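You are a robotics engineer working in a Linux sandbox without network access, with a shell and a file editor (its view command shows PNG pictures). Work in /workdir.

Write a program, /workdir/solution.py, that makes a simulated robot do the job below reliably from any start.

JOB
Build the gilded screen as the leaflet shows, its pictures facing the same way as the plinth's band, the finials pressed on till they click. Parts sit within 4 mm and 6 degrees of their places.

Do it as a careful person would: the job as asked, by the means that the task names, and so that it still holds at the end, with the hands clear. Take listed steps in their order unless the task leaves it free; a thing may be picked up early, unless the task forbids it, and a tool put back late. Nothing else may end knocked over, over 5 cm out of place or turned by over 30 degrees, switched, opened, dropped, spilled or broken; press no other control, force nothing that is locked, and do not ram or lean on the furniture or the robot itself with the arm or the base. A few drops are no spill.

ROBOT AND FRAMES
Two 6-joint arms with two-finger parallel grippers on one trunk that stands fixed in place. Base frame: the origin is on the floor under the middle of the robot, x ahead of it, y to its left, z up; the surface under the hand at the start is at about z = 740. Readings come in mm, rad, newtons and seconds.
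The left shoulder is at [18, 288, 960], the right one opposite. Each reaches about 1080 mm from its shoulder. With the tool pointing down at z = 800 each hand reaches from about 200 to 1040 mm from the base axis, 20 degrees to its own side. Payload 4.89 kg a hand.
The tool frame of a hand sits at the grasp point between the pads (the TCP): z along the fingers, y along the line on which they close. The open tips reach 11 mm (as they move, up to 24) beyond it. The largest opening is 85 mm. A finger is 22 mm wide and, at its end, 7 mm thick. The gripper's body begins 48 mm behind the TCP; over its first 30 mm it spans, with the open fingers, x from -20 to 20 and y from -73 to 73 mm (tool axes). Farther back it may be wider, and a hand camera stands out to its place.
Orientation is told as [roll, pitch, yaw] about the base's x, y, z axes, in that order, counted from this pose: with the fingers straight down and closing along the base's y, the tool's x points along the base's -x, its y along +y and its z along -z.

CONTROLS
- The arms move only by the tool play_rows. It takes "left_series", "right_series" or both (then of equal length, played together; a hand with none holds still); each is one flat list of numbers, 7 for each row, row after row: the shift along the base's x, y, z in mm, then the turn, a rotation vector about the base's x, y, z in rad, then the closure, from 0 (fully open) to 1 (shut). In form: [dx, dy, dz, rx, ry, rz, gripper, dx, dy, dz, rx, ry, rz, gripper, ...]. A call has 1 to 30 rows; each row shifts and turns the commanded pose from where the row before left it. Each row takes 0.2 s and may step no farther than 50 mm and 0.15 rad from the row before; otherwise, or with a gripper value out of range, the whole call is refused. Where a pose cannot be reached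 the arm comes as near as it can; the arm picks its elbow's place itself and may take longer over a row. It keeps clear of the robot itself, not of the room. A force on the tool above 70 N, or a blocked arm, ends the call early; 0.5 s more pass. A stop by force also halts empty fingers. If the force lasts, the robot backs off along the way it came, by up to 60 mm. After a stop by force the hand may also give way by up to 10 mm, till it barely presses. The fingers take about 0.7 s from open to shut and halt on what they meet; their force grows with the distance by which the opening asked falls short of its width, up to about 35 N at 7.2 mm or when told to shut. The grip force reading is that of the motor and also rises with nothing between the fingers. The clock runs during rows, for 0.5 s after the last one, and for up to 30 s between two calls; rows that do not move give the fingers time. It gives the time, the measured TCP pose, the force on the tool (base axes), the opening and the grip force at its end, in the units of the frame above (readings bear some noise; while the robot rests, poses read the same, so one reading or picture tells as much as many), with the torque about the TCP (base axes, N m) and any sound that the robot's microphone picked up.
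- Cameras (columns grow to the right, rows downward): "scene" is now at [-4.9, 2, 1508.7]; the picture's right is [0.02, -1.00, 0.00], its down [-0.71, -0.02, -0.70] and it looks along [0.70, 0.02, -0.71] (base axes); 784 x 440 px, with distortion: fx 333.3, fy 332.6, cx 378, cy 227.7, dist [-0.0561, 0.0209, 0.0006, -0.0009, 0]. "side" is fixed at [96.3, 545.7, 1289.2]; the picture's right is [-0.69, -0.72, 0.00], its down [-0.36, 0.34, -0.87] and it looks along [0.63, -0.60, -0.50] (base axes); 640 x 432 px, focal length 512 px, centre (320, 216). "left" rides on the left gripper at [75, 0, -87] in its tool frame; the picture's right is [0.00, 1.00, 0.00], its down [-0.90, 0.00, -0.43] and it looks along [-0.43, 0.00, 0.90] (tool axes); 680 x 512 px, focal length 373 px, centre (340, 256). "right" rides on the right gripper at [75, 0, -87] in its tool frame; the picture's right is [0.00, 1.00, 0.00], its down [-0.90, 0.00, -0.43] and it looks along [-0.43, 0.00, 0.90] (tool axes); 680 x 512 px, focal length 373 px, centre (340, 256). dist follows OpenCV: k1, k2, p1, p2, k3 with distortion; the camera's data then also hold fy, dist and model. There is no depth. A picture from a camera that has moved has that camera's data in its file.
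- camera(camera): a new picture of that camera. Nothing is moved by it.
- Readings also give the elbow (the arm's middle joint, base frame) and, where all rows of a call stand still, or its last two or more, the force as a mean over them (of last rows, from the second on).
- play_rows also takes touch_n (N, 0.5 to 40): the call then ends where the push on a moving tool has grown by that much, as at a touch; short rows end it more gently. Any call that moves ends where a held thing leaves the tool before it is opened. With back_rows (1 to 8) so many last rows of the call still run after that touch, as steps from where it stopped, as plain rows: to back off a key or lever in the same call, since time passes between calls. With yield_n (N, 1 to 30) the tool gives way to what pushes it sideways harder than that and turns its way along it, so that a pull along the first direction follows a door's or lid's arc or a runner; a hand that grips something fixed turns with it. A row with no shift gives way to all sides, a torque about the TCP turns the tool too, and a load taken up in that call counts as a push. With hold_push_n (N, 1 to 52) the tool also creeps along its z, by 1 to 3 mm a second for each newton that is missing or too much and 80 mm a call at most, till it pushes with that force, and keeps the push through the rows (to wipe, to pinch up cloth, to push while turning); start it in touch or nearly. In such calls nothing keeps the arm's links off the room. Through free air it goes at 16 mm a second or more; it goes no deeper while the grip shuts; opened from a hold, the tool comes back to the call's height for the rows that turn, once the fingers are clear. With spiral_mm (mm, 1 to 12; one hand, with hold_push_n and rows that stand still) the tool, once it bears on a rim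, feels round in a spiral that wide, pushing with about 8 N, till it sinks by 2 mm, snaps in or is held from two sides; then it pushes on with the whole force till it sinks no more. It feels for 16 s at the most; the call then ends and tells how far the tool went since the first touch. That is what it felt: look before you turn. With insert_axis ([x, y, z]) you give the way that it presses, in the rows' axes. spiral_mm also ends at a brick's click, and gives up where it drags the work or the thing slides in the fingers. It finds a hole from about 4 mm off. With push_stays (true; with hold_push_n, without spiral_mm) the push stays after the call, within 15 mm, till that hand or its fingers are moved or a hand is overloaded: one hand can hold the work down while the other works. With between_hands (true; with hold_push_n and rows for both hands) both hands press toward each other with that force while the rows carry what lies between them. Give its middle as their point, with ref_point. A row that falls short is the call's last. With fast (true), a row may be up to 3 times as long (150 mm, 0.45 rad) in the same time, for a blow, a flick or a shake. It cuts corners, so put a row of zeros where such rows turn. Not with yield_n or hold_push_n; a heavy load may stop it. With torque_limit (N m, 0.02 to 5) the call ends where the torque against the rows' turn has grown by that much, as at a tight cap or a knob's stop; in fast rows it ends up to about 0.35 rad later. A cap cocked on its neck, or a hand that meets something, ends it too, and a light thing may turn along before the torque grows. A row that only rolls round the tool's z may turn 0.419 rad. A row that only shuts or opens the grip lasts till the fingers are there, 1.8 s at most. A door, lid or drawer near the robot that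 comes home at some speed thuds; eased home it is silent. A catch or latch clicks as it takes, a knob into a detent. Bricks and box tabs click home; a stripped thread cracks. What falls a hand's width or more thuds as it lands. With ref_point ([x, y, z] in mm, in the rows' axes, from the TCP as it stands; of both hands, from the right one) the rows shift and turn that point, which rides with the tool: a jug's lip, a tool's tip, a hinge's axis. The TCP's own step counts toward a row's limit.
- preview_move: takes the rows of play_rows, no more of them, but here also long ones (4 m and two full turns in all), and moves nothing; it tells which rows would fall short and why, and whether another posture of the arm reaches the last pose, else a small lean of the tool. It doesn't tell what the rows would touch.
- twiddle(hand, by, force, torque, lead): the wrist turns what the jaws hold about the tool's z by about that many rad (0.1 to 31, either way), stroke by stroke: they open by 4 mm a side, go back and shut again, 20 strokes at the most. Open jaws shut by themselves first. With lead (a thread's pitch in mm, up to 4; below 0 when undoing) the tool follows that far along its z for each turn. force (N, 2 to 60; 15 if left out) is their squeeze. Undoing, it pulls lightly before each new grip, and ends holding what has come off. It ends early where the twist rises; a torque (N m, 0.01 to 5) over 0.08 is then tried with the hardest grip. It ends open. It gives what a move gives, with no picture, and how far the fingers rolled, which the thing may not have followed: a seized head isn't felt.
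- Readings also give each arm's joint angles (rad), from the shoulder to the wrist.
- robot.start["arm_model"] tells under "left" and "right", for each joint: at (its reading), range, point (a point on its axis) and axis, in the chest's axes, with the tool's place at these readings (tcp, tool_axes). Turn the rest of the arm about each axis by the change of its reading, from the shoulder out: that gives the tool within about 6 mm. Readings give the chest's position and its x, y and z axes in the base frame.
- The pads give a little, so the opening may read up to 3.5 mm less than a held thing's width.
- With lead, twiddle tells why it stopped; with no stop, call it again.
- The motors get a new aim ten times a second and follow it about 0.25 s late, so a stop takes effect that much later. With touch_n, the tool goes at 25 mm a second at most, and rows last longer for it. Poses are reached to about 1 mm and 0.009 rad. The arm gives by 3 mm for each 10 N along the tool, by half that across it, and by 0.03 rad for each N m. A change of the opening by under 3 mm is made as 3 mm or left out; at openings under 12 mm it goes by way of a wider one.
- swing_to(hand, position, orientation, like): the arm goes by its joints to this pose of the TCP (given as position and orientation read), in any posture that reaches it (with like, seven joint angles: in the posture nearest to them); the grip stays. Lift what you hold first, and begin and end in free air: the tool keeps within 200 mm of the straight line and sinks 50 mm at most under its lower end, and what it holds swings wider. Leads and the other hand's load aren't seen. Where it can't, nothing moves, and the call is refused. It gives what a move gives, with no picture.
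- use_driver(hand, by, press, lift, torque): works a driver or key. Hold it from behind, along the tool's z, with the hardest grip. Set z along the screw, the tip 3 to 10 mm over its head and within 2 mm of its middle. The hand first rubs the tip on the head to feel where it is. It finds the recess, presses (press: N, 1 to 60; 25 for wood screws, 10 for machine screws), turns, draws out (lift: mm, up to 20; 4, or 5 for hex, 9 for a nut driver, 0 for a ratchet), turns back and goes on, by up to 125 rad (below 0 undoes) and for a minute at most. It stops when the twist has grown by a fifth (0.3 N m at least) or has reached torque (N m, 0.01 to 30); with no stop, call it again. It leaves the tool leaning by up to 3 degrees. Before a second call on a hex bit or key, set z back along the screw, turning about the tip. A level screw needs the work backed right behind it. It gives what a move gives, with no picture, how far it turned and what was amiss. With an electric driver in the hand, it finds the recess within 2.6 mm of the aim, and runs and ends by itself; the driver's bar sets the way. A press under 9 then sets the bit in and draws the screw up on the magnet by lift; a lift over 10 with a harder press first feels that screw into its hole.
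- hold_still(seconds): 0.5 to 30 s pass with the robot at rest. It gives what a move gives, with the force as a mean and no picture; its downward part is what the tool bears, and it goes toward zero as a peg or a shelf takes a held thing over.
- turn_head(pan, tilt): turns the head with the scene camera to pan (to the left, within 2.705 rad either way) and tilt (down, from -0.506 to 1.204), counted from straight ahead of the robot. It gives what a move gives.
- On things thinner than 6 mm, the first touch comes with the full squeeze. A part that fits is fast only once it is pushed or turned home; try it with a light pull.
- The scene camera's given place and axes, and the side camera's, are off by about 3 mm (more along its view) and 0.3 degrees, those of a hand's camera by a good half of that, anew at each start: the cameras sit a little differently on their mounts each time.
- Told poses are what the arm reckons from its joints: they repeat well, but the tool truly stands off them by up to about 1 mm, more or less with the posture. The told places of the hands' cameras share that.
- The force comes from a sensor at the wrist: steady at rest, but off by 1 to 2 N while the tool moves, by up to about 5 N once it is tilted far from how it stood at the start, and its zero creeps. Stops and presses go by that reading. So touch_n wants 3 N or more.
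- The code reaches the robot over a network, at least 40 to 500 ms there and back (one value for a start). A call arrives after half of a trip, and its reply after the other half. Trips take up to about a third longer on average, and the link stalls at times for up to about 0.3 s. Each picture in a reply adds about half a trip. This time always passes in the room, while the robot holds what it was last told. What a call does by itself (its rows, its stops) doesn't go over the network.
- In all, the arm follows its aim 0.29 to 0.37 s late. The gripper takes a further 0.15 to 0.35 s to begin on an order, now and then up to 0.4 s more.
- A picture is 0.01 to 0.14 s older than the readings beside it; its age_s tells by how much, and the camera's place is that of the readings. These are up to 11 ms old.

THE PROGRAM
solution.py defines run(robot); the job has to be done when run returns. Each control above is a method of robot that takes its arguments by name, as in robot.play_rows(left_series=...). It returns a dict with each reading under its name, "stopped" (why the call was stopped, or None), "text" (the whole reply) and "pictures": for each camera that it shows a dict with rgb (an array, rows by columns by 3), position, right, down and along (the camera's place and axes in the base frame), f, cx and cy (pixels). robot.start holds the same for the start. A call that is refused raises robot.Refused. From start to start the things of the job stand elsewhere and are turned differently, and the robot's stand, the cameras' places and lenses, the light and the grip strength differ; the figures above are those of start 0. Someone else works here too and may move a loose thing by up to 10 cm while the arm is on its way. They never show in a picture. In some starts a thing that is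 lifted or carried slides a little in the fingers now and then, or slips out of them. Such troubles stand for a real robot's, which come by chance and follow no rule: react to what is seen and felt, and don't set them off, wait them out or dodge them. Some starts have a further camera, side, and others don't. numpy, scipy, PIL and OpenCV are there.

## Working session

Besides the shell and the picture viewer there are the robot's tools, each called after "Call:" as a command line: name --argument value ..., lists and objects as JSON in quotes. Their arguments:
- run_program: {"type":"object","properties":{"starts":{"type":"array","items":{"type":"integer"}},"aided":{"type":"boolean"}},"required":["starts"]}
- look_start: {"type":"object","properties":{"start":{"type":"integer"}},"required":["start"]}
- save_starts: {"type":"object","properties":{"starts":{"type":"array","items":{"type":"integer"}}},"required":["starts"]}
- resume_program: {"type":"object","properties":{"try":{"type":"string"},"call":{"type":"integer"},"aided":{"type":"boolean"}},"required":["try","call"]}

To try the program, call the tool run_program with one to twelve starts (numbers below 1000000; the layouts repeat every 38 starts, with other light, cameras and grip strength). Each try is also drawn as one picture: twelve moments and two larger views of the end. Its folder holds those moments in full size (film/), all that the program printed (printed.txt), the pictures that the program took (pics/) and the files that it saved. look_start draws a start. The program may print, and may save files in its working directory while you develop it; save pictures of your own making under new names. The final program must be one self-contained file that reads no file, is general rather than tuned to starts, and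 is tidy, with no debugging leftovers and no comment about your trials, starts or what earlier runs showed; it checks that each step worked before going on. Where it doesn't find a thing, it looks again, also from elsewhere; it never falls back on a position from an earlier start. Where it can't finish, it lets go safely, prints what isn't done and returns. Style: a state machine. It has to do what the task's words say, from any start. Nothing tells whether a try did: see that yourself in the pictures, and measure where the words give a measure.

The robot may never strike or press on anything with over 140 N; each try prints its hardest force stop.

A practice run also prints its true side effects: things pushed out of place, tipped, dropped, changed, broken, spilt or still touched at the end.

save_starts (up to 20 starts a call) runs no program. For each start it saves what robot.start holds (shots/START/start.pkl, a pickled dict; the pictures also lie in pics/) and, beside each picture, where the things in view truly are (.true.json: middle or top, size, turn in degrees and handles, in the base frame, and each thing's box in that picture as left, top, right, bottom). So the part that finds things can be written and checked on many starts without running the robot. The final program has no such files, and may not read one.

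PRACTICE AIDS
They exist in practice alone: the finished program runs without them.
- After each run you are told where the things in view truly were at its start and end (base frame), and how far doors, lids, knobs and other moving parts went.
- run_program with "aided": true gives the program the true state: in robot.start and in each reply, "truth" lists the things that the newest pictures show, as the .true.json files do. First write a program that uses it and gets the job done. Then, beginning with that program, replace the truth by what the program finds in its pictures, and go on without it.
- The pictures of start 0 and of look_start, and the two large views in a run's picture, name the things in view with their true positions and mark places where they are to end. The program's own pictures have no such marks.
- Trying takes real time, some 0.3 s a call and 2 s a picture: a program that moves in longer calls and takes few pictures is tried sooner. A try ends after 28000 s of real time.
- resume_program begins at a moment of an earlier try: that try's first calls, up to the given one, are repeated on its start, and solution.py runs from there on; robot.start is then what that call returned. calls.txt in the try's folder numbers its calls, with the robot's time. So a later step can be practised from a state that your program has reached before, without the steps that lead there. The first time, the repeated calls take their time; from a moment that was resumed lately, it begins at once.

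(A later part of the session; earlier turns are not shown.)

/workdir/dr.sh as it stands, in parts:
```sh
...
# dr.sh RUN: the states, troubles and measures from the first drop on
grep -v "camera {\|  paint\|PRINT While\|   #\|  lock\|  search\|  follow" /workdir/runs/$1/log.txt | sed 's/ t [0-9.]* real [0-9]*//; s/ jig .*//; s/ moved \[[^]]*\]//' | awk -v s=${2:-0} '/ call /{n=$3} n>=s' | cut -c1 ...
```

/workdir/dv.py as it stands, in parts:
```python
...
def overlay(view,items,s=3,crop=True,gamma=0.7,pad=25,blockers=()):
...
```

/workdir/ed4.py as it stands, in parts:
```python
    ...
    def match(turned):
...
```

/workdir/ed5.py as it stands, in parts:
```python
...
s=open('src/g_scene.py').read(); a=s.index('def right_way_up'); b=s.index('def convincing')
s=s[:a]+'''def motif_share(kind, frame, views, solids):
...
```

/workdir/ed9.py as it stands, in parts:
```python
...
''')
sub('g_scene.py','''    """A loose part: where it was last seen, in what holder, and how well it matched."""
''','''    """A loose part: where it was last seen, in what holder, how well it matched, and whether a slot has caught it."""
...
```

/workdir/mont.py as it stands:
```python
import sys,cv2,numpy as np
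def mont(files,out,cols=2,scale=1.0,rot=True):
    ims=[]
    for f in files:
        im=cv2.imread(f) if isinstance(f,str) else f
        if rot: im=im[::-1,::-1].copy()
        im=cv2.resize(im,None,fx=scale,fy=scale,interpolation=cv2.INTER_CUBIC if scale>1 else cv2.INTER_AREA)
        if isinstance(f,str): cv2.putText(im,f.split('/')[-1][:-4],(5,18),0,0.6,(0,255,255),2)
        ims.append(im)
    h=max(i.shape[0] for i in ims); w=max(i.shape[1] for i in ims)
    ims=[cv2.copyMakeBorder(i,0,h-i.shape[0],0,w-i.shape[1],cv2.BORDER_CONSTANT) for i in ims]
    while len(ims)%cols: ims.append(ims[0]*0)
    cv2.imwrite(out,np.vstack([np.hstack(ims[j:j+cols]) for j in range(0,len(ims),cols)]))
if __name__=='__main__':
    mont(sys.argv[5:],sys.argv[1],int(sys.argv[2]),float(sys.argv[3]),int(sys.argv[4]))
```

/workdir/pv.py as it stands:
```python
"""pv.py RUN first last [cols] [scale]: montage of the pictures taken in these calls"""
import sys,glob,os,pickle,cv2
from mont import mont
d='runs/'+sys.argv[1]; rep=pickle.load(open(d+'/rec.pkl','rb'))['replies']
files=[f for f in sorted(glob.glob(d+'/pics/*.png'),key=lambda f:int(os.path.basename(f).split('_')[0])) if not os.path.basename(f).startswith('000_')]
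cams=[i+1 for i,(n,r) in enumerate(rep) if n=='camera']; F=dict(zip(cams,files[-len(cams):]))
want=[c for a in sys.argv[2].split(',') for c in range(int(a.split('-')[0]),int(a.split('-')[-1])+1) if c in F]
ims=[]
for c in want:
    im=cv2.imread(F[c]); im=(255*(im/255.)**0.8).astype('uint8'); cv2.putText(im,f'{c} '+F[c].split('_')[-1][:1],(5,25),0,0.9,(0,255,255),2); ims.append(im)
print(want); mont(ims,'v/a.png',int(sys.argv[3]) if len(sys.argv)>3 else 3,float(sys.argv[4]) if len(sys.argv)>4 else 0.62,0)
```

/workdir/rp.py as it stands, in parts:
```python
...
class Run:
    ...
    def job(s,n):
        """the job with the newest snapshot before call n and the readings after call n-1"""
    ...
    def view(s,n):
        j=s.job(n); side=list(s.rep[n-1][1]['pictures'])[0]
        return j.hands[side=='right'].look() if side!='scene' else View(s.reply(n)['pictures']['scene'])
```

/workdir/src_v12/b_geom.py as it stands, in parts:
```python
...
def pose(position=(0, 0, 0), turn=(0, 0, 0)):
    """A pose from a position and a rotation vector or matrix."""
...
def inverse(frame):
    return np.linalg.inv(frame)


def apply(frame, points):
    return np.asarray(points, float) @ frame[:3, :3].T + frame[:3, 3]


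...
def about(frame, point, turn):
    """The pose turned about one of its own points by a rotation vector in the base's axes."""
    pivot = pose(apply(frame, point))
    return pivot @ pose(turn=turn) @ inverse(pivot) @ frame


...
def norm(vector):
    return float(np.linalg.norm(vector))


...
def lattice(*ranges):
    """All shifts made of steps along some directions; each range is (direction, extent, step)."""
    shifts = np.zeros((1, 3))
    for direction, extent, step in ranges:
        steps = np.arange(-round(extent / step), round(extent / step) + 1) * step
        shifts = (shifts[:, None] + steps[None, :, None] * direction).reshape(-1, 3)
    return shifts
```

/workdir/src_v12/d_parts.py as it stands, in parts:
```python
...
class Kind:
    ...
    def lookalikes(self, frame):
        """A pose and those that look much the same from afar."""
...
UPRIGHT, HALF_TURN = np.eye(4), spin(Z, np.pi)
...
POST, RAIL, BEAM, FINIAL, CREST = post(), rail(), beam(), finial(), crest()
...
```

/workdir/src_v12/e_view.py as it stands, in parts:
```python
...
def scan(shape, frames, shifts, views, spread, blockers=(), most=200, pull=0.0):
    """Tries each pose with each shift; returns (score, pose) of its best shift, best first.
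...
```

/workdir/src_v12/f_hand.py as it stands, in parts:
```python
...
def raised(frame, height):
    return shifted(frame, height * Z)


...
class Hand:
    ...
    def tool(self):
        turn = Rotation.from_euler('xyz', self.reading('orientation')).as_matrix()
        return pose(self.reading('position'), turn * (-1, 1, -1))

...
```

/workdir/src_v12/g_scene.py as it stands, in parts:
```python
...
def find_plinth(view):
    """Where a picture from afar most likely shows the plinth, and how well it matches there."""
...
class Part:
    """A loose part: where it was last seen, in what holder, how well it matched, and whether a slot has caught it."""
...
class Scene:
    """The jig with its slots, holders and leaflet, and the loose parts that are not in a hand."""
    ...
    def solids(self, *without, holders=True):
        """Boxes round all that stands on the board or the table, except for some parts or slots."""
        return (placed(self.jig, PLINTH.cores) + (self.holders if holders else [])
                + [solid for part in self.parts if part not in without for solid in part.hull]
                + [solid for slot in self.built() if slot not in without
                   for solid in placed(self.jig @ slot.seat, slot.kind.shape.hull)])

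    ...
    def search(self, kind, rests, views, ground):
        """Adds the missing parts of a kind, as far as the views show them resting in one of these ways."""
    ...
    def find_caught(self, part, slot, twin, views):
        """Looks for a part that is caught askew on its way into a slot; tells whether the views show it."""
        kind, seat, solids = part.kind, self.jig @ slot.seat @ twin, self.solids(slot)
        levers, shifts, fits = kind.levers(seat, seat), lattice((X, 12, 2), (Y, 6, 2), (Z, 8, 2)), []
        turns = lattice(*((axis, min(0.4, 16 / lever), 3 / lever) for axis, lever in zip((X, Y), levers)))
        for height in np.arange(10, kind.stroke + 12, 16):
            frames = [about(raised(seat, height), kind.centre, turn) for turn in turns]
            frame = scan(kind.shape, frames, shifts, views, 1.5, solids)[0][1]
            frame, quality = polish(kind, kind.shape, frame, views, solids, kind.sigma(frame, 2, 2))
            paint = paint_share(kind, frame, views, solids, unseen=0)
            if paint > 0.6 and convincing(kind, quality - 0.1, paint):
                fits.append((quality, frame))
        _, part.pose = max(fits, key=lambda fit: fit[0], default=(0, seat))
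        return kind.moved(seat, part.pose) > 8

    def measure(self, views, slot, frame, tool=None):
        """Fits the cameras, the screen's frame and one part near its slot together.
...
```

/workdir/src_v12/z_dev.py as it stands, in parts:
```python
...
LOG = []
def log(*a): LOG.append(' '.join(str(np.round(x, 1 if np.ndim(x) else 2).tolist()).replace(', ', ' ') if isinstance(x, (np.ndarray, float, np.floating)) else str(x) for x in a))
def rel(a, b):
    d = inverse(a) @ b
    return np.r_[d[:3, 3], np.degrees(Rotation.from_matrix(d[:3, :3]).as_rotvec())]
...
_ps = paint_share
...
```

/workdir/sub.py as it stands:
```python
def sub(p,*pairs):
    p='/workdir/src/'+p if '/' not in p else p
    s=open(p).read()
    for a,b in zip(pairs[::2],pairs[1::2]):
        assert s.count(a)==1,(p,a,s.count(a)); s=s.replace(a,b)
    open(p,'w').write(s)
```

```bash
cd /workdir; sed -n 822,905p runs/033_start186/log.txt | grep -v "camera {" | cut -c1-190; echo ....; sed -n 1317,1360p runs/033_start186/log.txt | grep -v "camera {" | cut -c1-190
```

```text
  plan beam 0.0 cost 2.04 sink 0 from [-135.4 -137.4 -20.5] [('left', 28, 50, [0.0, 0.0, 29.1], [0.0, 0.0, -1.0])]
APPROACH call 474 t 1299.7 real 2671
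   #475 r 17 rows [-322.0 -494.0 15.0]  -> [439.5 -590.7 1099.1] F [0.6 1.6 0.7] w 16.8  
   #476 l 7 rows [-180.0 -43.0 -99.0]  -> [506.8 -47.0 847.6] F [2.0 0.9 -1.4] w 85.0  
  paint 0.96
  follow beam True q 0.84 [2.0 -1.2 -2.8 0.0 -0.0 -0.2]
   #478 l 2 rows [0.0 0.0 0.0]  -> [506.9 -47.0 847.9] F [1.7 0.3 -1.3] w 50.0  
   #479 l 10 rows [123.0 -86.0 -34.0]  -> [629.9 -133.1 813.1] F [-0.1 0.4 -0.6] w 50.0  
  paint 1.0
  follow beam True q 0.81 [-1.6 0.1 1.0 -0.0 0.0 -0.0]
GRASP call 480 t 1317.4 real 2692
   #481 l 2 rows [-1.0 0.0 2.0]  -> [629.1 -132.8 814.8] F [0.1 0.7 -1.0] w 50.0  
   #482 l 13 rows [0.0 0.0 -35.0] {'touch_n': 5} -> [628.9 -132.9 779.8] F [1.1 0.5 -1.0] w 50.0  
   #483 l 2 rows [0.0 0.0 0.0]  -> [628.8 -132.9 779.9] F [0.9 0.2 -0.5] w 28.0  
   #484 l 7 rows [0.0 0.0 40.0]  -> [628.8 -133.1 820.0] F [0.7 -0.1 -2.0] w 28.0  
CARRY call 484 t 1327.0 real 2701
   #485 l 8 rows [90.0 139.0 183.0]  -> [718.7 6.5 1003.3] F [1.3 0.4 -2.4] w 28.0  
   #486 r 2 rows [0.0 0.0 0.0]  -> [439.8 -590.4 1099.2] F [-0.1 1.1 0.5] w 85.0  
   #487 r 20 rows [164.0 602.0 -66.0]  -> [603.3 11.4 1032.7] F [-3.3 -4.7 -0.9] w 85.0  
ALIGN call 487 t 1337.8 real 2717
  measure 2 q 0.81 off [-45.3 1.6 63.6 0.1 -0.3 -0.2] moved [-0.0 -0.4 0.3 0.2 -0.2 -0.1] anchor [0.2 0.1] jig [763.8 4.1 782.3 0.0] 4s
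   #490 l 7 rows [45.0 -2.0 -2.0]  -> [764.2 4.3 1001.4] F [-0.1 -0.4 -2.3] w 28.0  
   #491 l 9 rows [0.0 0.0 -28.0] {'touch_n': 8} -> [764.5 4.2 973.5] F [0.5 0.0 -1.4] w 28.0  
  lock False [0.0 0.0 0.0]
  measure 2 q 0.83 off [0.3 -0.5 33.7 -0.0 0.3 0.3] moved [-0.2 -0.3 0.5 -0.1 0.1 0.1] anchor [0.2 -0.0] jig [763.6 3.9 782.3 0.0] 3s
   #494 l 2 rows [0.0 0.0 0.0] {'touch_n': 8} -> [764.6 4.1 973.2] F [0.4 -0.1 -1.8] w 28.0  
PROBE call 494 t 1352.5 real 2753
   #495 l 12 rows [0.0 0.0 -10.0] {'touch_n': 5} -> [764.5 4.1 964.7] F [0.7 -0.3 1.8] w 28.0  
   #496 l 6 rows [0.0 0.0 8.0]  -> [764.5 4.2 971.5] F [0.9 0.4 -2.2] w 28.0  
   #497 l 4 rows [-1.0 0.0 2.0]  -> [763.6 4.5 973.6] F [0.6 0.2 -1.9] w 28.0  
   #498 l 12 rows [0.0 0.0 -10.0] {'touch_n': 5} -> [763.7 4.3 964.6] F [0.3 0.5 1.1] w 28.0  
INSERT call 498 t 1362.7 real 2771
   #499 l 7 rows [-1.0 0.0 -20.0] {'touch_n': 8} -> [763.4 4.5 959.0] F [1.3 -0.1 0.9] w 28.0 stopped in row 5 (left hand): touch 
   #500 l 26 rows [0.0 0.0 -24.0] {'touch_n': 5} -> [763.9 4.1 959.2] F [0.7 -0.3 0.8] w 28.0 stopped in row 5 (left hand): touch 
  TROUBLE the beam stuck on its way down
  PRINT While trying to lower the part by touch: the beam stuck on its way down.
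RECOVER call 500 t 1366.0 real 2780
   #501 l 6 rows [0.0 0.0 23.0]  -> [762.8 4.0 982.4] F [0.3 0.3 -2.1] w 28.0  
REPLAN call 501 t 1368.1 real 2785
  plan beam 0.0 cost 1.11 sink 0 from [-135.0 -136.9 -22.2] [('left', 28.0, None, [0.3, 0.8, 28.2], [-0.0, -0.0, -1.0])]
CARRY call 501 t 1368.1 real 2785
   #502 l 3 rows [-44.0 1.0 20.0]  -> [718.6 5.3 1002.0] F [0.8 0.8 -2.1] w 28.0  
   #503 r 2 rows [1.0 -2.0 1.0]  -> [604.3 9.6 1034.1] F [-3.4 -4.3 -0.1] w 85.0  
ALIGN call 503 t 1371.5 real 2790
  measure 2 q 0.84 off [-45.5 0.1 62.5 -4.9 0.1 -0.1] moved [-0.0 -0.1 -0.3 -4.9 0.2 -0.1] anchor [0.4 0.0] jig [763.7 4.2 782.3 -0.0] 3s
REPLAN call 505 t 1371.5 real 2799
  plan beam 0.0 cost 1.06 sink 0 from [-135.1 -137.3 -22.2] [('left', 28.0, None, [0.3, -1.6, 28.5], [0.0, 0.08, -1.0])]
CARRY call 505 t 1371.5 real 2799
   #506 l 2 rows [0.0 -3.0 1.0]  -> [719.1 2.0 1003.2] F [0.9 0.3 -1.6] w 28.0  
   #507 r 8 rows [-15.0 -11.0 -35.0]  -> [589.6 -1.7 998.5] F [-3.3 -5.6 -0.2] w 85.0  
ALIGN call 507 t 1379.9 real 2809
  measure 2 q 0.82 off [-45.1 -0.4 64.3 0.1 0.1 -0.2] moved [-0.1 0.1 0.0 -0.0 0.1 -0.1] anchor [0.4 0.1] jig [763.4 4.5 782.3 0.1] 3s
   #510 l 7 rows [45.0 1.0 -2.0]  -> [764.2 3.6 1001.3] F [0.5 -0.6 -2.3] w 28.0  
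   #511 l 9 rows [0.0 -1.0 -28.0] {'touch_n': 8} -> [764.7 2.5 973.2] F [0.5 0.3 -1.5] w 28.0  
  lock False [0.0 0.0 0.0]
  measure 2 q 0.82 off [0.2 -0.1 33.4 0.0 0.1 -0.2] moved [0.3 0.0 0.6 -0.1 0.0 0.0] anchor [0.7 0.0] jig [763.7 4.4 782.3 0.1] 3s
PROBE call 513 t 1389.0 real 2843
   #514 l 12 rows [0.0 0.0 -10.0] {'touch_n': 5} -> [764.3 2.6 964.4] F [0.9 0.7 1.5] w 28.0  
INSERT call 514 t 1396.7 real 2852
   #515 l 7 rows [0.0 0.0 -20.0] {'touch_n': 8} -> [764.9 2.8 958.5] F [0.1 0.5 -0.6] w 28.0 stopped in row 5 (left hand): touch 
   #516 l 26 rows [0.0 0.0 -24.0] {'touch_n': 5} -> [764.3 2.6 958.6] F [0.2 -0.3 -0.6] w 28.0 stopped in row 5 (left hand): touch 
  TROUBLE the beam stuck on its way down
  PRINT While trying to lower the part by touch: the beam stuck on its way down.
RECOVER call 516 t 1400.1 real 2861
   #517 l 6 rows [0.0 0.0 24.0]  -> [764.2 2.7 982.0] F [0.0 0.7 -2.1] w 28.0  
REPLAN call 517 t 1402.1 real 2865
  plan beam 0.0 cost 1.02 sink 0 from [-135.4 -137.2 -22.2] [('left', 28.0, None, [0.0, -1.8, 27.9], [0.0, 0.09, -1.0])]
CARRY call 517 t 1402.1 real 2865
   #518 l 3 rows [-45.0 0.0 20.0]  -> [719.0 2.9 1002.1] F [1.0 0.2 -1.9] w 28.0  
ALIGN call 518 t 1404.2 real 2868
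....
  plan beam 0.0 cost 3.47 sink 0 from [-130.3 -117.2 -21.0] [('left', 28, 50, [0.0, 0.0, 29.1], [0.0, 0.0, -1.0])]
APPROACH call 755 t 2055.4 real 3786
   #756 l 10 rows [40.0 -344.0 20.0]  -> [478.9 245.9 1120.0] F [2.4 -0.5 0.4] w 85.0  
   #757 l 12 rows [15.0 -308.0 -273.0]  -> [494.3 -61.2 846.9] F [2.4 0.1 0.2] w 85.0  
  paint 1.0
  follow beam True q 0.85 [2.0 -1.6 -2.0 -0.0 -0.2 -0.2]
   #759 l 2 rows [0.0 0.0 0.0]  -> [494.4 -61.1 847.1] F [2.7 -0.1 -0.3] w 50.4  
   #760 l 10 rows [141.0 -54.0 -33.0]  -> [635.7 -115.6 814.0] F [1.8 -1.5 -0.3] w 50.4  
  paint 1.0
  follow beam True q 0.81 [-1.6 0.3 1.1 -0.0 0.0 -0.0]
GRASP call 761 t 2086.3 real 3809
   #762 l 2 rows [-2.0 1.0 2.0]  -> [633.6 -114.8 816.2] F [2.3 -1.6 -0.7] w 50.4  
   #763 l 14 rows [0.0 0.0 -36.0] {'touch_n': 5} -> [633.5 -114.7 779.5] F [2.3 -0.3 -0.2] w 50.4  
   #764 l 2 rows [0.0 0.0 0.0]  -> [633.6 -114.7 779.7] F [2.4 0.0 0.2] w 28.0  
   #765 l 7 rows [0.0 0.0 40.0]  -> [633.6 -114.8 819.7] F [2.4 -2.0 -1.1] w 28.0  
CARRY call 765 t 2096.3 real 3817
   #766 l 7 rows [84.0 119.0 184.0]  -> [717.9 4.1 1004.3] F [2.1 -0.5 -1.5] w 28.0  
   #767 r 20 rows [163.0 599.0 -67.0]  -> [602.7 9.2 1033.7] F [-3.5 -4.8 -0.5] w 85.0  
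ALIGN call 767 t 2105.1 real 3827
  measure 2 q 0.81 off [-44.7 1.9 65.2 0.2 0.1 -0.0] moved [-0.1 0.2 0.7 -0.2 0.5 -0.3] anchor [-0.2 -0.1] jig [762.9 2.6 782.3 0.2] 4s
   #770 l 7 rows [45.0 -2.0 -3.0]  -> [763.2 2.8 1001.0] F [1.9 -0.8 -2.4] w 28.0  
   #771 l 9 rows [-1.0 -1.0 -28.0] {'touch_n': 8} -> [762.5 1.2 973.3] F [1.7 -0.7 -0.6] w 28.0  
   #772 l 2 rows [0.0 1.0 0.0] {'touch_n': 8} -> [762.5 2.4 973.0] F [2.5 -1.2 -0.2] w 28.0  
  lock False [0.0 0.0 0.0]
  measure 2 q 0.84 off [0.2 -0.4 33.6 -0.3 -0.1 0.0] moved [-0.3 -0.7 0.7 0.0 0.2 0.1] anchor [-0.5 -0.2] jig [762.8 2.4 782.3 0.2] 3s
PROBE call 774 t 2115.9 real 3847
   #775 l 12 rows [0.0 0.0 -10.0] {'touch_n': 5} -> [762.4 2.6 963.1] F [2.1 -0.9 -0.1] w 28.0  
INSERT call 775 t 2123.1 real 3855
   #776 l 6 rows [0.0 0.0 -19.0] {'touch_n': 8} -> [762.4 2.5 944.4] F [1.8 -0.7 -0.8] w 28.0  
   #777 l 12 rows [0.0 0.0 -10.0] {'touch_n': 5} -> [762.0 2.9 939.7] F [2.5 -1.2 0.3] w 28.0 stopped in row 10 (left hand): touch 
RELEASE call 777 t 2128.0 real 3865
   #778 l 2 rows [0.0 0.0 0.0]  -> [762.0 3.0 939.7] F [2.5 -0.9 0.2] w 37.1  
   #779 l 17 rows [-1.0 0.5 72.0] {'touch_n': 8} -> [761.2 2.6 1011.6] F [2.3 0.1 -0.4] w 37.1  
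CHECK call 779 t 2133.9 real 3870
  measure 2 q 0.83 off [-0.7 -0.3 0.4 -0.1 0.1 -0.1] moved [-0.2 -0.0 -0.8 -0.1 0.1 -0.1] anchor [0.1 0.1] jig [763.3 2.6 782.3 0.2] 1s
  paint 1.0
```

```bash
cd /workdir; python pv.py 033_start186 492-493,504-505,772-774,780-781 3 0.62
```

```text
[492, 493, 504, 505, 773, 774, 780, 781]
```

View /workdir/v/a.png

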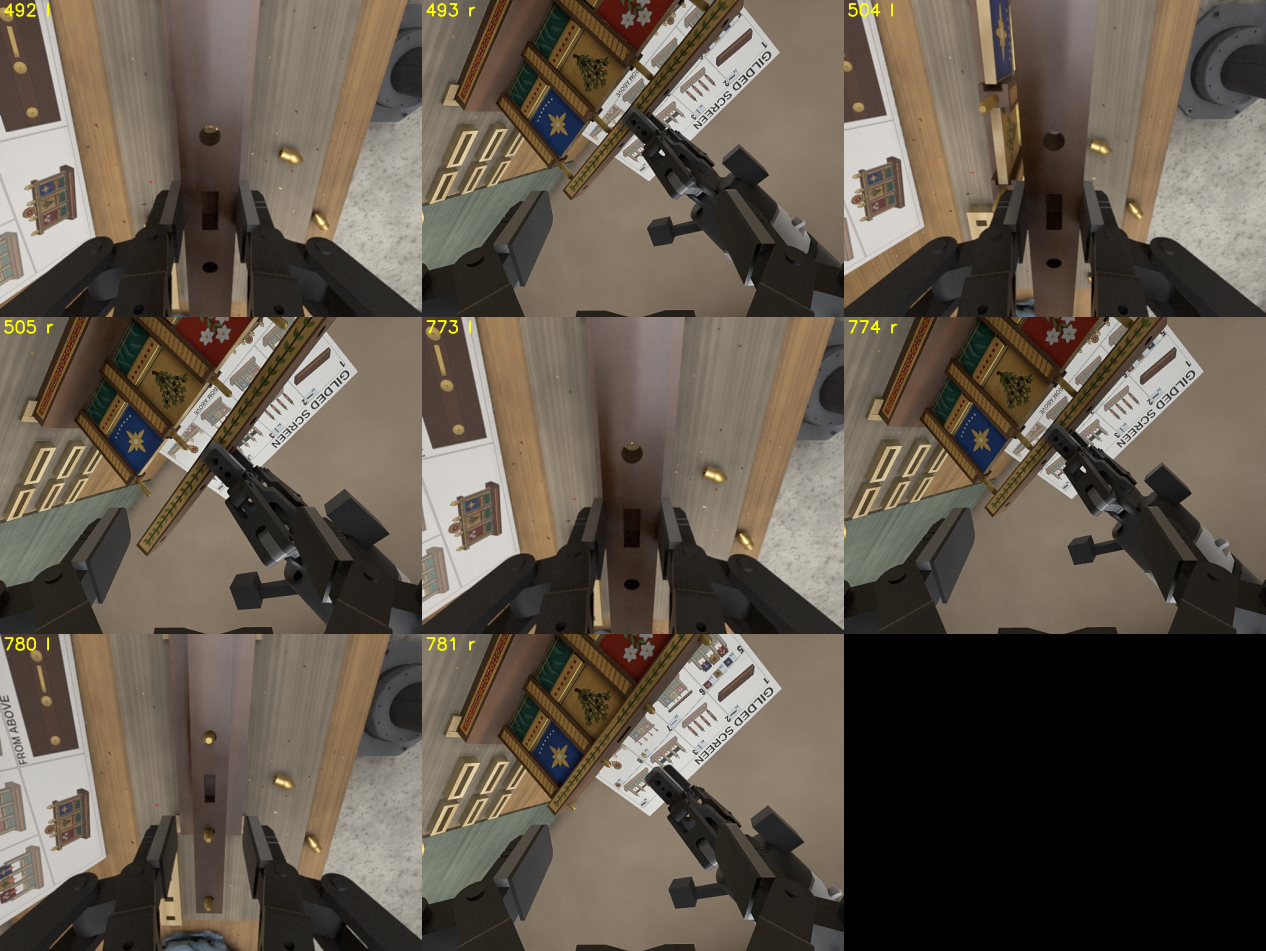

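```bash
cd /workdir; cat > t96.py <<'E'
from rp import *
r=Run('033_start186')
ims=[]
for n in (493,505,774,781):
    im=cv2.imread(r.files[n]); im=(255*(im/255.)**0.7).astype('uint8')
    ims.append(cv2.resize(im[150:400,120:330],None,fx=2.6,fy=2.6,interpolation=cv2.INTER_CUBIC))
cv2.imwrite('v/a.png',np.vstack([np.hstack(ims[:2]),np.hstack(ims[2:])]))
E
python t96.py; grep -c "beam stuck" runs/0[2-3]*/log.txt | grep -v ":0"; grep -l "stuck on its way" runs/02[6-9]*/log.txt | head -20
```

```text
runs/027_start179/log.txt:2
runs/033_start186/log.txt:18
runs/033_start189/log.txt:22
runs/027_start178/log.txt
runs/027_start179/log.txt
runs/028_start183/log.txt
```

View /workdir/v/a.png

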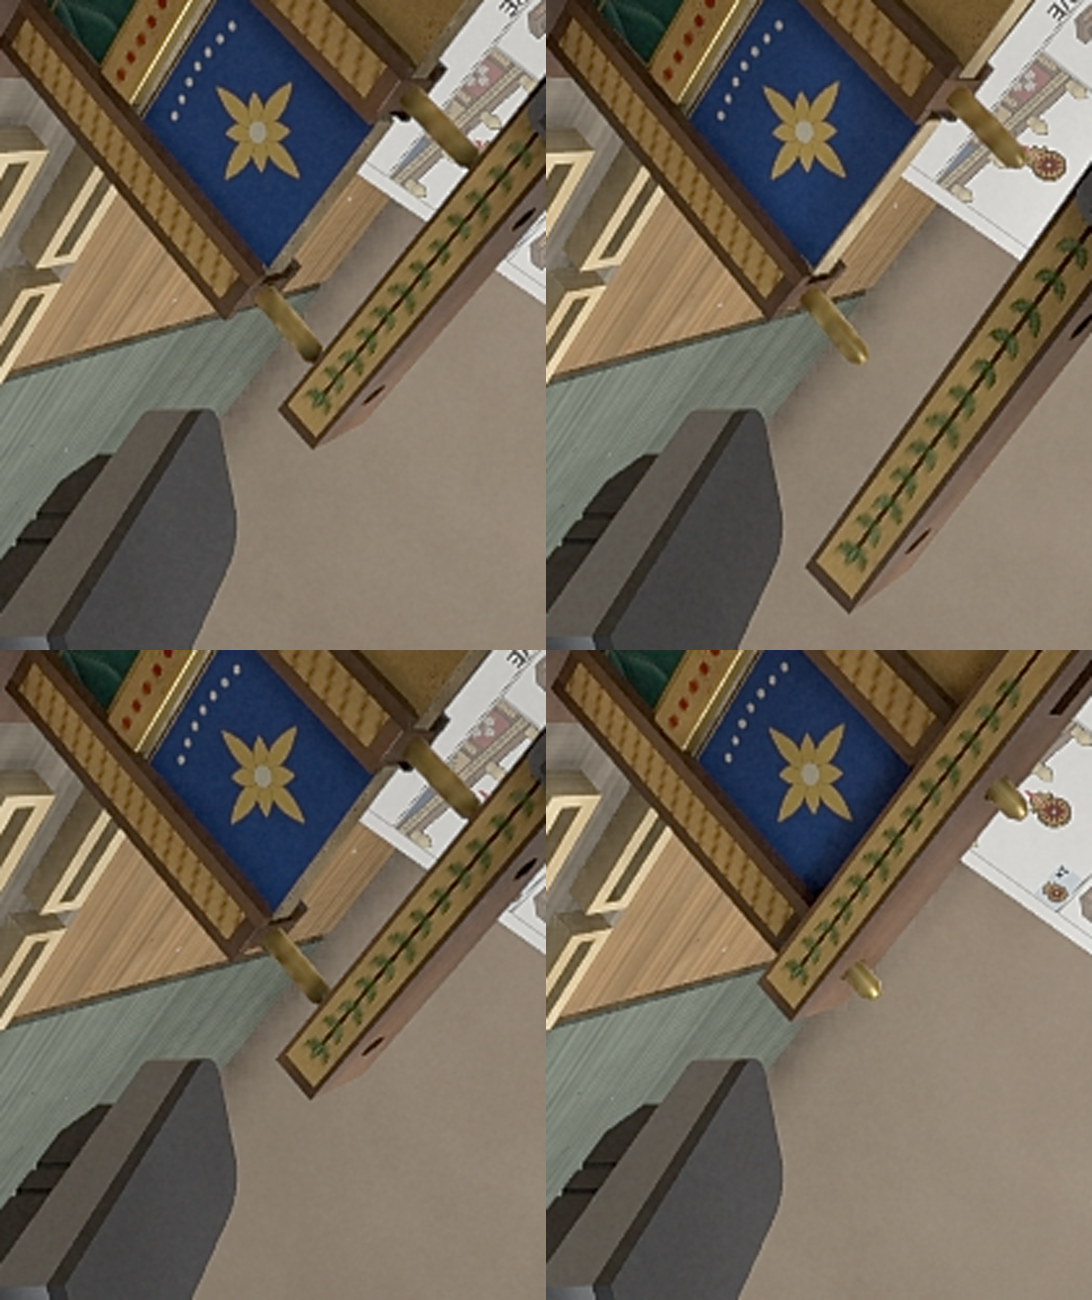

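```bash
cd /workdir; cat > t97.py <<'E'
from rp import *
import sys
_ft=fit_together
last={}
def fit_together(views,bodies):
    r=_ft(views,bodies); last['f']=r[0]; last['b']=bodies; return r
import rp,dv
for m in (rp,dv):
    if hasattr(m,'fit_together'): m.fit_together=fit_together
Scene.measure.__globals__['fit_together']=fit_together
def go(name,pairs):
    r=Run(name)
    for a,b in pairs:
        j=r.job(a); s=j.scene; vs=[r.view(a),r.view(b)]
        slot=s.steps[4][0]; h=j.hands[list(r.rep[a-1][1]['pictures'])[0]=='right']
        fr=s.jig@slot.seat; fr=pose(h.tool[:3,3]-29*Z,s.jig[:3,:3])
        s.parts=[p for p in s.parts if p.kind is not BEAM]
        held,seat,q=s.measure(vs,slot,fr,h.tool)
        print(name,a,round(q,2),[ (apply(f,(0,0,160))-apply(bd.frame,(0,0,160)))[:2].round(1).tolist() for f,bd in zip(last['f'][1:5],last['b'][1:5])])
import re
for name in sys.argv[1:]:
    L=open(glob.glob(f'runs/{name}*')[0]+'/log.txt').read().split('\n'); pairs=[]; on=False; cams=[]
    for l in L:
        if 'plan ' in l: on='plan beam' in l
        m=re.match(r'\s+#(\d+) camera',l)
        if m: cams.append(int(m[1]))
        if on and l.startswith('  measure 2') and abs(float(l.split('off [')[1].split()[2]))>20: pairs.append(tuple(cams[-2:]))
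    go(name,pairs[:8]+pairs[8:][-2:])
E
OMP_NUM_THREADS=1 python t97.py 033_start186 033_start183 033_start184 033_start187 033_start188 033_start190 033_start196; cat dv.py
```

```text
033_start186 488 0.81 [[0.3, -0.1], [0.3, 0.4], [0.0, -0.3], [0.6, 0.2]]
033_start186 492 0.77 [[0.6, 0.3], [0.3, 0.4], [0.0, -0.4], [-0.0, 0.1]]
033_start186 504 0.84 [[0.4, 0.0], [0.2, 0.4], [0.3, -0.2], [0.6, 0.1]]
033_start186 508 0.82 [[0.3, 0.2], [0.3, 0.5], [0.5, -0.1], [-0.3, -0.2]]
033_start186 512 0.84 [[0.4, 0.3], [0.0, 0.3], [0.1, -0.3], [0.0, -0.3]]
033_start186 519 0.84 [[0.2, 0.3], [0.1, 0.4], [0.5, -0.2], [-0.0, -0.2]]
033_start186 525 0.86 [[-0.0, -0.1], [0.1, 0.5], [0.3, 0.0], [0.4, -0.1]]
033_start186 529 0.87 [[0.0, 0.1], [0.1, 0.6], [0.4, -0.0], [0.5, -0.1]]
033_start186 768 0.81 [[-0.9, -1.4], [0.1, 0.0], [0.2, 0.4], [0.2, 0.8]]
033_start186 773 0.82 [[-0.7, -1.5], [-0.4, 0.1], [0.2, 0.3], [-0.1, 0.6]]
033_start183 455 0.8 [[-0.0, -0.2], [-0.0, -0.1], [-0.0, -0.1], [-0.2, 0.2]]
033_start183 459 0.82 [[-0.1, -0.6], [0.2, -0.2], [0.1, 0.3], [-0.4, 0.4]]
033_start184 454 0.74 [[-0.1, -0.1], [0.1, 0.4], [0.0, -0.4], [0.4, 0.4]]
033_start184 458 0.71 [[-0.1, 0.2], [0.1, 0.2], [-0.2, -0.3], [0.2, 0.2]]
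033_start187 638 0.71 [[-0.0, 0.2], [0.1, -0.3], [0.1, 0.0], [0.0, 0.4]]
033_start187 642 0.8 [[-0.1, 0.1], [0.0, -0.1], [0.0, 0.4], [0.2, 0.6]]
033_start196 460 0.85 [[0.0, -0.3], [-0.3, 0.3], [-0.3, 0.2], [0.4, 0.1]]
033_start196 464 0.84 [[0.2, 0.0], [-0.1, 0.3], [0.0, 0.2], [0.5, -0.2]]
"""dev helpers: load the sources, draw overlays"""
import pickle,glob,json,os,sys,time
for f in sorted(glob.glob('/workdir/src/[a-y]_*.py')): exec(compile(open(f).read(),f,'exec'))
from mont import mont
_vi=View.__init__
def _v(s,p,*a,**k): _vi(s,p,*a,**k); s.rgb=p['rgb']
View.__init__=_v
def pic(path):
    if path.endswith('.pkl'):
        r=pickle.load(open(path,'rb')); return r['pictures'][list(r['pictures'])[0]]
    p=json.load(open(path[:-4]+'.json')); p['rgb']=cv2.imread(path)[:,:,::-1].copy(); return p
def overlay(view,items,s=3,crop=True,gamma=0.7,pad=25,blockers=()):
    im=(np.power(view.rgb[:,:,::-1]/255.,gamma)*255).astype(np.uint8)
    im=cv2.resize(im,None,fx=s,fy=s,interpolation=cv2.INTER_CUBIC); allp=[]
    for sh,fr in items:
        pts,n=view.outline(sh,fr,blockers); px=view.project(apply(fr,pts)); allp.append(px)
        for u in px: cv2.circle(im,(int((u[0]*s-.5)*16),int((u[1]*s-.5)*16)),14,(255,255,0),-1,cv2.LINE_AA,4)
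    allp=np.vstack(allp)
    if crop and len(allp):
        a=np.maximum(allp.min(0)-pad,0)*s; b=(allp.max(0)+pad)*s
        im=im[int(a[1]):int(b[1]),int(a[0]):int(b[0])]
    return im
import dev
def rp(v): return dict(position=v.eye,right=v.camera[:3,0],down=v.camera[:3,1],along=v.camera[:3,2],f=v.focal[0],cx=340,cy=256,rgb=v.rgb)
def toolpose(r,side): return pose(r[side+'_position'],Rotation.from_euler('xyz',r[side+'_orientation']).as_matrix()@np.diag([-1.,1,-1]))
def rct(v,F,o,u,w,ru,rv,s,gamma=0.6,grid=10): return dev.rect(rp(v),apply(F,o),F[:3,:3]@u,F[:3,:3]@w,ru,rv,s,gamma,grid)
```

```bash
cd /workdir; for r in 183 184 185 186 187 188 189 190 192 193 194 196; do echo "== $r"; grep -n "DROP \|INSPECT call\|  caught\|Looking for\|SEARCH call\|SURVEY call" runs/033_start$r/log.txt | cut -d: -f2- | sed 's/ t [0-9.]* real [0-9]*//' | cut -c1-90 | tr '\n' ';' | cut -c1-900; echo; done; sed -n 1,60p src/b_geom.py
```

```text
== 183
SURVEY call 6;  DROP green panel [-2.6 82.5 164.6];  DROP green panel [2.7 -81.9 170.4];  DROP olive panel [3.0 -1.1 183.3];  PRINT Looking for the finial again.;SEARCH call 548;  PRINT Looking for the finial again.;SEARCH call 619;

== 184
SURVEY call 6;  DROP post [-0.9 121.8 100.5];  DROP lily panel [-0.3 80.8 187.9];  DROP star panel [-0.7 -82.8 197.6];

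== 185
SURVEY call 6;  DROP post [1.6 41.9 114.3];INSPECT call 128;  caught False [0.0 0.0 0.0 -0.0 -0.0 0.0] 1s;  PRINT Looking for the post again.;SEARCH call 137;  DROP post [1.2 40.9 105.1];INSPECT call 218;  caught False [0.0 0.0 0.0 -0.0 0.0 -0.0] 1s;  PRINT Looking for the post again.;SEARCH call 228;SURVEY call 239;SURVEY call 280;  PRINT Looking for the green panel again.;SEARCH call 522;SURVEY call 535;  PRINT Looking for the green panel again.;SEARCH call 632;  PRINT Looking for the green panel again.;SEARCH call 720;

== 186
SURVEY call 6;  DROP green panel [-2.7 -81.4 166.9];  PRINT Looking for the rail again.;SEARCH call 293;  PRINT Looking for the rail again.;SEARCH call 349;  DROP star panel [-1.8 -82.0 193.2];  PRINT Looking for the beam again.;SEARCH call 541;  PRINT Looking for the beam again.;SEARCH call 607;  PRINT Looking for the beam again.;SEARCH call 670;  PRINT Looking for the beam again.;SEARCH call 740;  DROP finial [-1.9 -121.9 189.8];INSPECT call 804;  caught False [0.0 0.0 0.0 0.0 0.0 -0.0] 0s;  PRINT Looking for the finial again.;SEARCH call 812;  PRINT Looking for the finial again.;SEARCH call 897;

== 187
SURVEY call 6;  DROP post [-3.0 123.2 113.8];INSPECT call 167;  caught False [0.0 0.0 -0.0 0.0 0.0 0.0] 1s;  PRINT Looking for the post again.;SEARCH call 177;SURVEY call 188;  PRINT Looking for the post again.;SEARCH call 241;  PRINT Looking for the rail again.;SEARCH call 474;  DROP finial [0.3 121.4 199.5];  DROP crest [1.3 -1.4 205.9];

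== 188
SURVEY call 6;  DROP post [-1.3 -122.7 109.4];  DROP post [-0.3 40.3 107.0];  DROP beam [-0.5 -0.2 193.6];

== 189
SURVEY call 6;  DROP post [0.7 -122.7 101.2];INSPECT call 69;  caught False [0.0 -0.0 -0.0 0.0 -0.0 -0.0] 1s;  PRINT Looking for the post again.;SEARCH call 78;  PRINT Looking for the post again.;SEARCH call 163;SURVEY call 183;  DROP rail [-1.8 -81.9 157.8];  PRINT Looking for the rail again.;SEARCH call 414;  DROP lily panel [0.0 83.5 185.2];  PRINT Looking for the beam again.;SEARCH call 615;  PRINT Looking for the beam again.;SEARCH call 674;  PRINT Looking for the beam again.;SEARCH call 733;  PRINT Looking for the beam again.;SEARCH call 791;  PRINT Looking for the beam again.;SEARCH call 852;

== 190
SURVEY call 6;  DROP olive panel [2.4 0.9 184.0];  DROP star panel [0.0 -81.6 191.4];  DROP beam [-1.1 1.3 198.9];

== 192
SURVEY call 6;  DROP rail [-3.1 -81.6 161.7];  PRINT Looking for the rail again.;SEARCH call 325;  DROP rail [-2.4 81.1 167.9];INSPECT call 359;  caught False [-0.0 0.0 0.0 -0.0 -0.0 0.0] 2s;  PRINT Looking for the rail again.;SEARCH call 367;SURVEY call 380;SURVEY call 422;  DROP finial [0.9 -121.7 198.2];INSPECT call 604;  PRINT Looking for the finial again.;SEARCH call 695;

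== 193
SURVEY call 6;  DROP green panel [-0.6 83.5 174.4];  DROP green panel [0.0 1.2 181.5];INSPECT call 213;  caught True [6.2 0.1 26.9 0.4 -10.2 -0.7] 2s;INSPECT call 232;INSPECT call 251;  PRINT Looking for the green panel again.;SEARCH call 297;  PRINT Looking for the green panel again.;SEARCH call 392;  PRINT Looking for the green panel again.;SEARCH call 435;  PRINT Looking for the green panel again.;SEARCH call 510;  PRINT Looking for the green panel again.;SEARCH call 688;

== 194
SURVEY call 6;  DROP green panel [0.3 83.4 180.0];INSPECT call 186;INSPECT call 196;INSPECT call 205;  PRINT Looking for the green panel again.;SEARCH call 321;INSPECT call 414;  PRINT Looking for the green panel again.;SEARCH call 463;SURVEY call 515;SURVEY call 557;SURVEY call 599;SURVEY call 640;

== 196
SURVEY call 6;  DROP lily panel [-1.3 81.0 194.2];  DROP star panel [1.9 -82.0 186.8];  DROP finial [1.3 -123.8 199.6];INSPECT call 495;  caught False [0.0 0.0 0.0 -0.0 -0.0 -0.0] 0s;  PRINT Looking for the finial again.;SEARCH call 503;  PRINT Looking for the finial again.;SEARCH call 632;


# ------------------------------------------------------------------ poses and boxes

X, Y, Z = np.eye(3)
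QUARTER = np.pi / 2


def pose(position=(0, 0, 0), turn=(0, 0, 0)):
    """A pose from a position and a rotation vector or matrix."""
    turn = np.asarray(turn, float)
    result = np.eye(4)
    result[:3, :3] = turn if turn.ndim == 2 else cv2.Rodrigues(turn)[0]
    result[:3, 3] = position
    return result


def spin(axis, angle):
    return pose(turn=np.asarray(axis, float) * angle)


def inverse(frame):
    return np.linalg.inv(frame)


def apply(frame, points):
    return np.asarray(points, float) @ frame[:3, :3].T + frame[:3, 3]


def shifted(frame, shift):
    """The pose moved along the base's axes."""
    return pose(shift) @ frame


def about(frame, point, turn):
    """The pose turned about one of its own points by a rotation vector in the base's axes."""
    pivot = pose(apply(frame, point))
    return pivot @ pose(turn=turn) @ inverse(pivot) @ frame


def turn_between(start, end):
    """The rotation vector, in the base's axes, that leads from one pose to another."""
    return Rotation.from_matrix(end[:3, :3] @ start[:3, :3].T).as_rotvec()


def unit(vector):
    return vector / (np.linalg.norm(vector, axis=-1, keepdims=True) + 1e-12)


def norm(vector):
    return float(np.linalg.norm(vector))


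def cross(a, b):
    """The cross product of two single vectors; much quicker than numpy's."""
    return np.array([a[1] * b[2] - a[2] * b[1], a[2] * b[0] - a[0] * b[2], a[0] * b[1] - a[1] * b[0]])


def box(x, y, z, frame=None):
    """A box, as its pose and half sizes, from its ranges along the axes of a frame."""
    ranges = np.array([x, y, z], float)
```

```bash
cd /workdir; cat > ed10.py <<'E'
from sub import sub
sub('g_scene.py','''        kind, seat, solids = part.kind, self.jig @ slot.seat @ twin, self.solids(slot)
        levers, shifts, fits = kind.levers(seat, seat), lattice((X, 12, 2), (Y, 6, 2), (Z, 8, 2)), []
        turns = lattice(*((axis, min(0.4, 16 / lever), 3 / lever) for axis, lever in zip((X, Y), levers)))
        for height in np.arange(10, kind.stroke + 12, 16):
            frames = [about(raised(seat, height), kind.centre, turn) for turn in turns]
            frame = scan(kind.shape, frames, shifts, views, 1.5, solids)[0][1]
''','''        kind, seat, solids = part.kind, self.jig @ slot.seat @ twin, self.solids(slot)
        shifts, fits = lattice((X, 12, 2), (Y, 6, 2), (Z, 8, 2)), []
        rocking = np.minimum(16 / np.abs(kind.sole[:, :2]).max(0), 0.55)
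        turns = lattice(*zip((Y, X, Z), (*rocking, 0.2), (2.5, 2.5, 5) / kind.levers(seat, seat)[[1, 0, 2]]))
        for height, start in itertools.product(np.arange(10, kind.stroke + 12, 16), kind.lookalikes(seat)[:2]):
            frames = [about(raised(start, height), kind.sole.mean(0), turn) for turn in turns]
            frame = scan(kind.shape, frames, shifts, views, 1.5, solids)[0][1]
''')
E
PYTHONPATH=. python ed10.py; grep -n "def lattice" -A10 src/b_geom.py
cat > t98.py <<'E'
from rp import *
import re,sys
def cases(name):
    L=open(glob.glob(f'runs/{name}*')[0]+'/log.txt').read().split('\n'); cams=[]; plan=None; out=[]; filled=[]
    for l in L:
        if l.startswith('  plan '): m=re.match(r'  plan (.*?) (-?[\d.]+) cost',l); plan=(m[1],float(m[2]))
        m=re.match(r'\s+#(\d+) camera',l)
        if m: cams.append(int(m[1]))
        if l.startswith('INSPECT'): cams=[]; ins=True
        if l.startswith('  caught'): out.append((plan,list(cams)))
    return out
_pol=polish
for name in sys.argv[1:]:
    r=Run(name)
    for (kn,y),cams in cases(name):
        j=r.job(cams[0]); s=j.scene; vs=[r.view(c) for c in cams]
        slot=[x for st in s.steps for x in st if x.kind.name==kn and abs(x.seat[1,3]-y)<1][0]; slot.filled=True
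        L=open(r.dir+'/log.txt').read()
        # drop the moved part from the loose ones
        k=max(k for k in r.R['snaps'] if k<cams[0])
        m=re.search(r'CHOOSE call %d .*?  plan .*? from \[(.*?)\]'%k,L,re.S); fr=np.array(m[1].split(),float)
        s.parts=[p for p in s.parts if not(p.kind is slot.kind and norm(apply(inverse(s.jig),p.centre)-fr)<5)]
        s.measure(vs,slot,s.jig@slot.seat)
        part=Part(slot.kind,s.jig@slot.seat); t=time.time(); LOG.clear()
        found=[]
        def polish2(*a,**k):
            f=_pol(*a,**k); found.append((round(f[1],2),round(float(_ps(slot.kind,f[0],vs,s.solids(slot),unseen=0)),2),rel(s.jig@slot.seat,f[0]).round(0).tolist())); return f
        Scene.measure.__globals__['polish']=polish2
        ok=s.find_caught(part,slot,UPRIGHT,vs)
        Scene.measure.__globals__['polish']=_pol
        print(name,kn,y,cams,ok,rel(s.jig@slot.seat,part.pose).round(1),round(time.time()-t),'s',flush=True)
        for f in sorted(found)[::-1][:3]: print('      ',f)
E
(OMP_NUM_THREADS=1 python t98.py 033_start185 033_start186 033_start187 033_start196 > v/o1.txt 2>&1 &) ; OMP_NUM_THREADS=1 python t98.py 033_start189 033_start192 033_start193; sleep 20; cat v/o1.txt
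```

```text
147:def lattice(*ranges):
148-    """All shifts made of steps along some directions; each range is (direction, extent, step)."""
149-    shifts = np.zeros((1, 3))
150-    for direction, extent, step in ranges:
151-        steps = np.arange(-round(extent / step), round(extent / step) + 1) * step
152-        shifts = (shifts[:, None] + steps[None, :, None] * direction).reshape(-1, 3)
153-    return shifts
033_start189 post -123.0 [75, 77] False [ 0.  0.  0. -0. -0.  0.] 59 s
033_start192 rail 82.0 [364, 366] True [ 18.6   3.4  91.5   0.9 -77.6   4.2] 13 s
033_start193 green panel 0.0 [218, 220] True [ 6.4 -1.5 26.6 -2.4 -9.9 -5.1] 14 s
033_start185 post 41.0 [133, 136] False [-0.  0.  0. -0. -0. -0.] 54 s
```

```bash
cd /workdir; sleep 60; cat v/o1.txt; python pv.py 033_start185 217-227 2 0.9
```

```text
033_start185 post 41.0 [133, 136] False [-0.  0.  0. -0. -0. -0.] 54 s
033_start185 post 41.0 [223, 227] True [ 0.7 -7.  14.8 27.2  0.9 -0.3] 64 s
033_start186 finial -123.0 [809, 811] False [0. 0. 0. 0. 0. 0.] 3 s
[217, 218, 223, 227]
```

View /workdir/v/a.png

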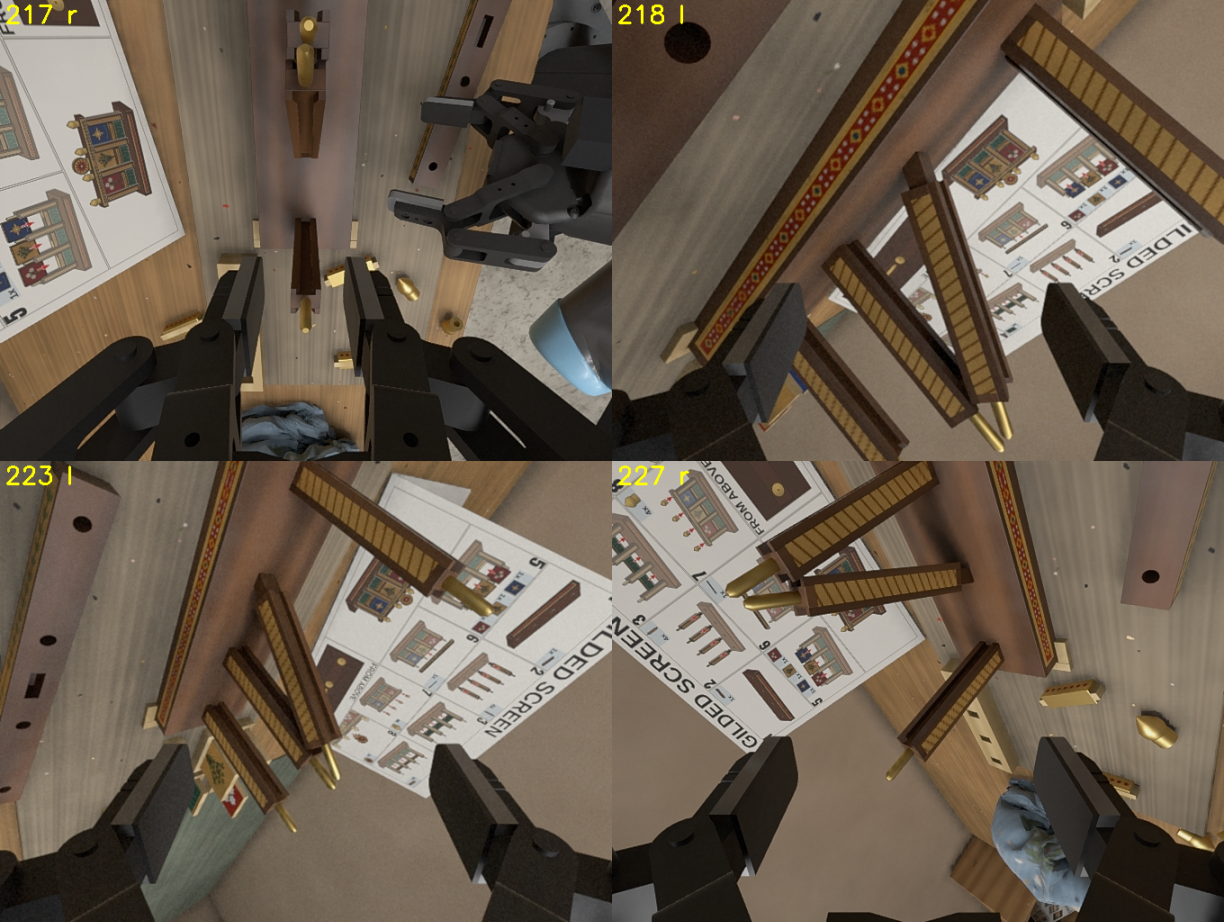

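```bash
cd /workdir; cat v/o1.txt; cat > t99.py <<'E'
from rp import *
r=Run('033_start192'); cams=[364,366]
j=r.job(cams[0]); s=j.scene; vs=[r.view(c) for c in cams]
slot=s.steps[2][2]; slot.filled=True
s.measure(vs,slot,s.jig@slot.seat)
part=Part(slot.kind,s.jig@slot.seat)
G=find_plinth.__globals__; import dv
_pol=dv.polish
def polish2(*a,**k):
    f=_pol(*a,**k); print(round(f[1],2),round(float(_ps(slot.kind,f[0],vs,s.solids(slot),unseen=0)),2),rel(s.jig@slot.seat,f[0]).round(0).tolist()); return f
dv.polish=polish2
print(s.find_caught(part,slot,UPRIGHT,vs))
ims=[overlay(v,[(RAIL.shape,part.pose)],s=5,pad=30) for v in vs]
mont(ims,'v/a.png',2,1,0)
E
OMP_NUM_THREADS=1 python t99.py
```

```text
033_start185 post 41.0 [133, 136] False [-0.  0.  0. -0. -0. -0.] 54 s
033_start185 post 41.0 [223, 227] True [ 0.7 -7.  14.8 27.2  0.9 -0.3] 64 s
033_start186 finial -123.0 [809, 811] False [0. 0. 0. 0. 0. 0.] 3 sTraceback (most recent call last):
  File "/workdir/t99.py", line 12, in <module>
    print(s.find_caught(part,slot,UPRIGHT,vs))
          ~~~~~~~~~~~~~^^^^^^^^^^^^^^^^^^^^^^
  File "/workdir/src/g_scene.py", line 450, in find_caught
    frame, quality = polish(kind, kind.shape, frame, views, solids, kind.sigma(frame, 2, 2))
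                     ~~~~~~^^^^^^^^^^^^^^^^^^^^^^^^^^^^^^^^^^^^^^^^^^^^^^^^^^^^^^^^^^^^^^^^^
  File "/workdir/t99.py", line 10, in polish2
    f=_pol(*a,**k); print(round(f[1],2),round(float(_ps(slot.kind,f[0],vs,s.solids(slot),unseen=0)),2),rel(s.jig@slot.seat,f[0]).round(0).tolist()); return f
                                                    ^^^
NameError: name '_ps' is not defined
```

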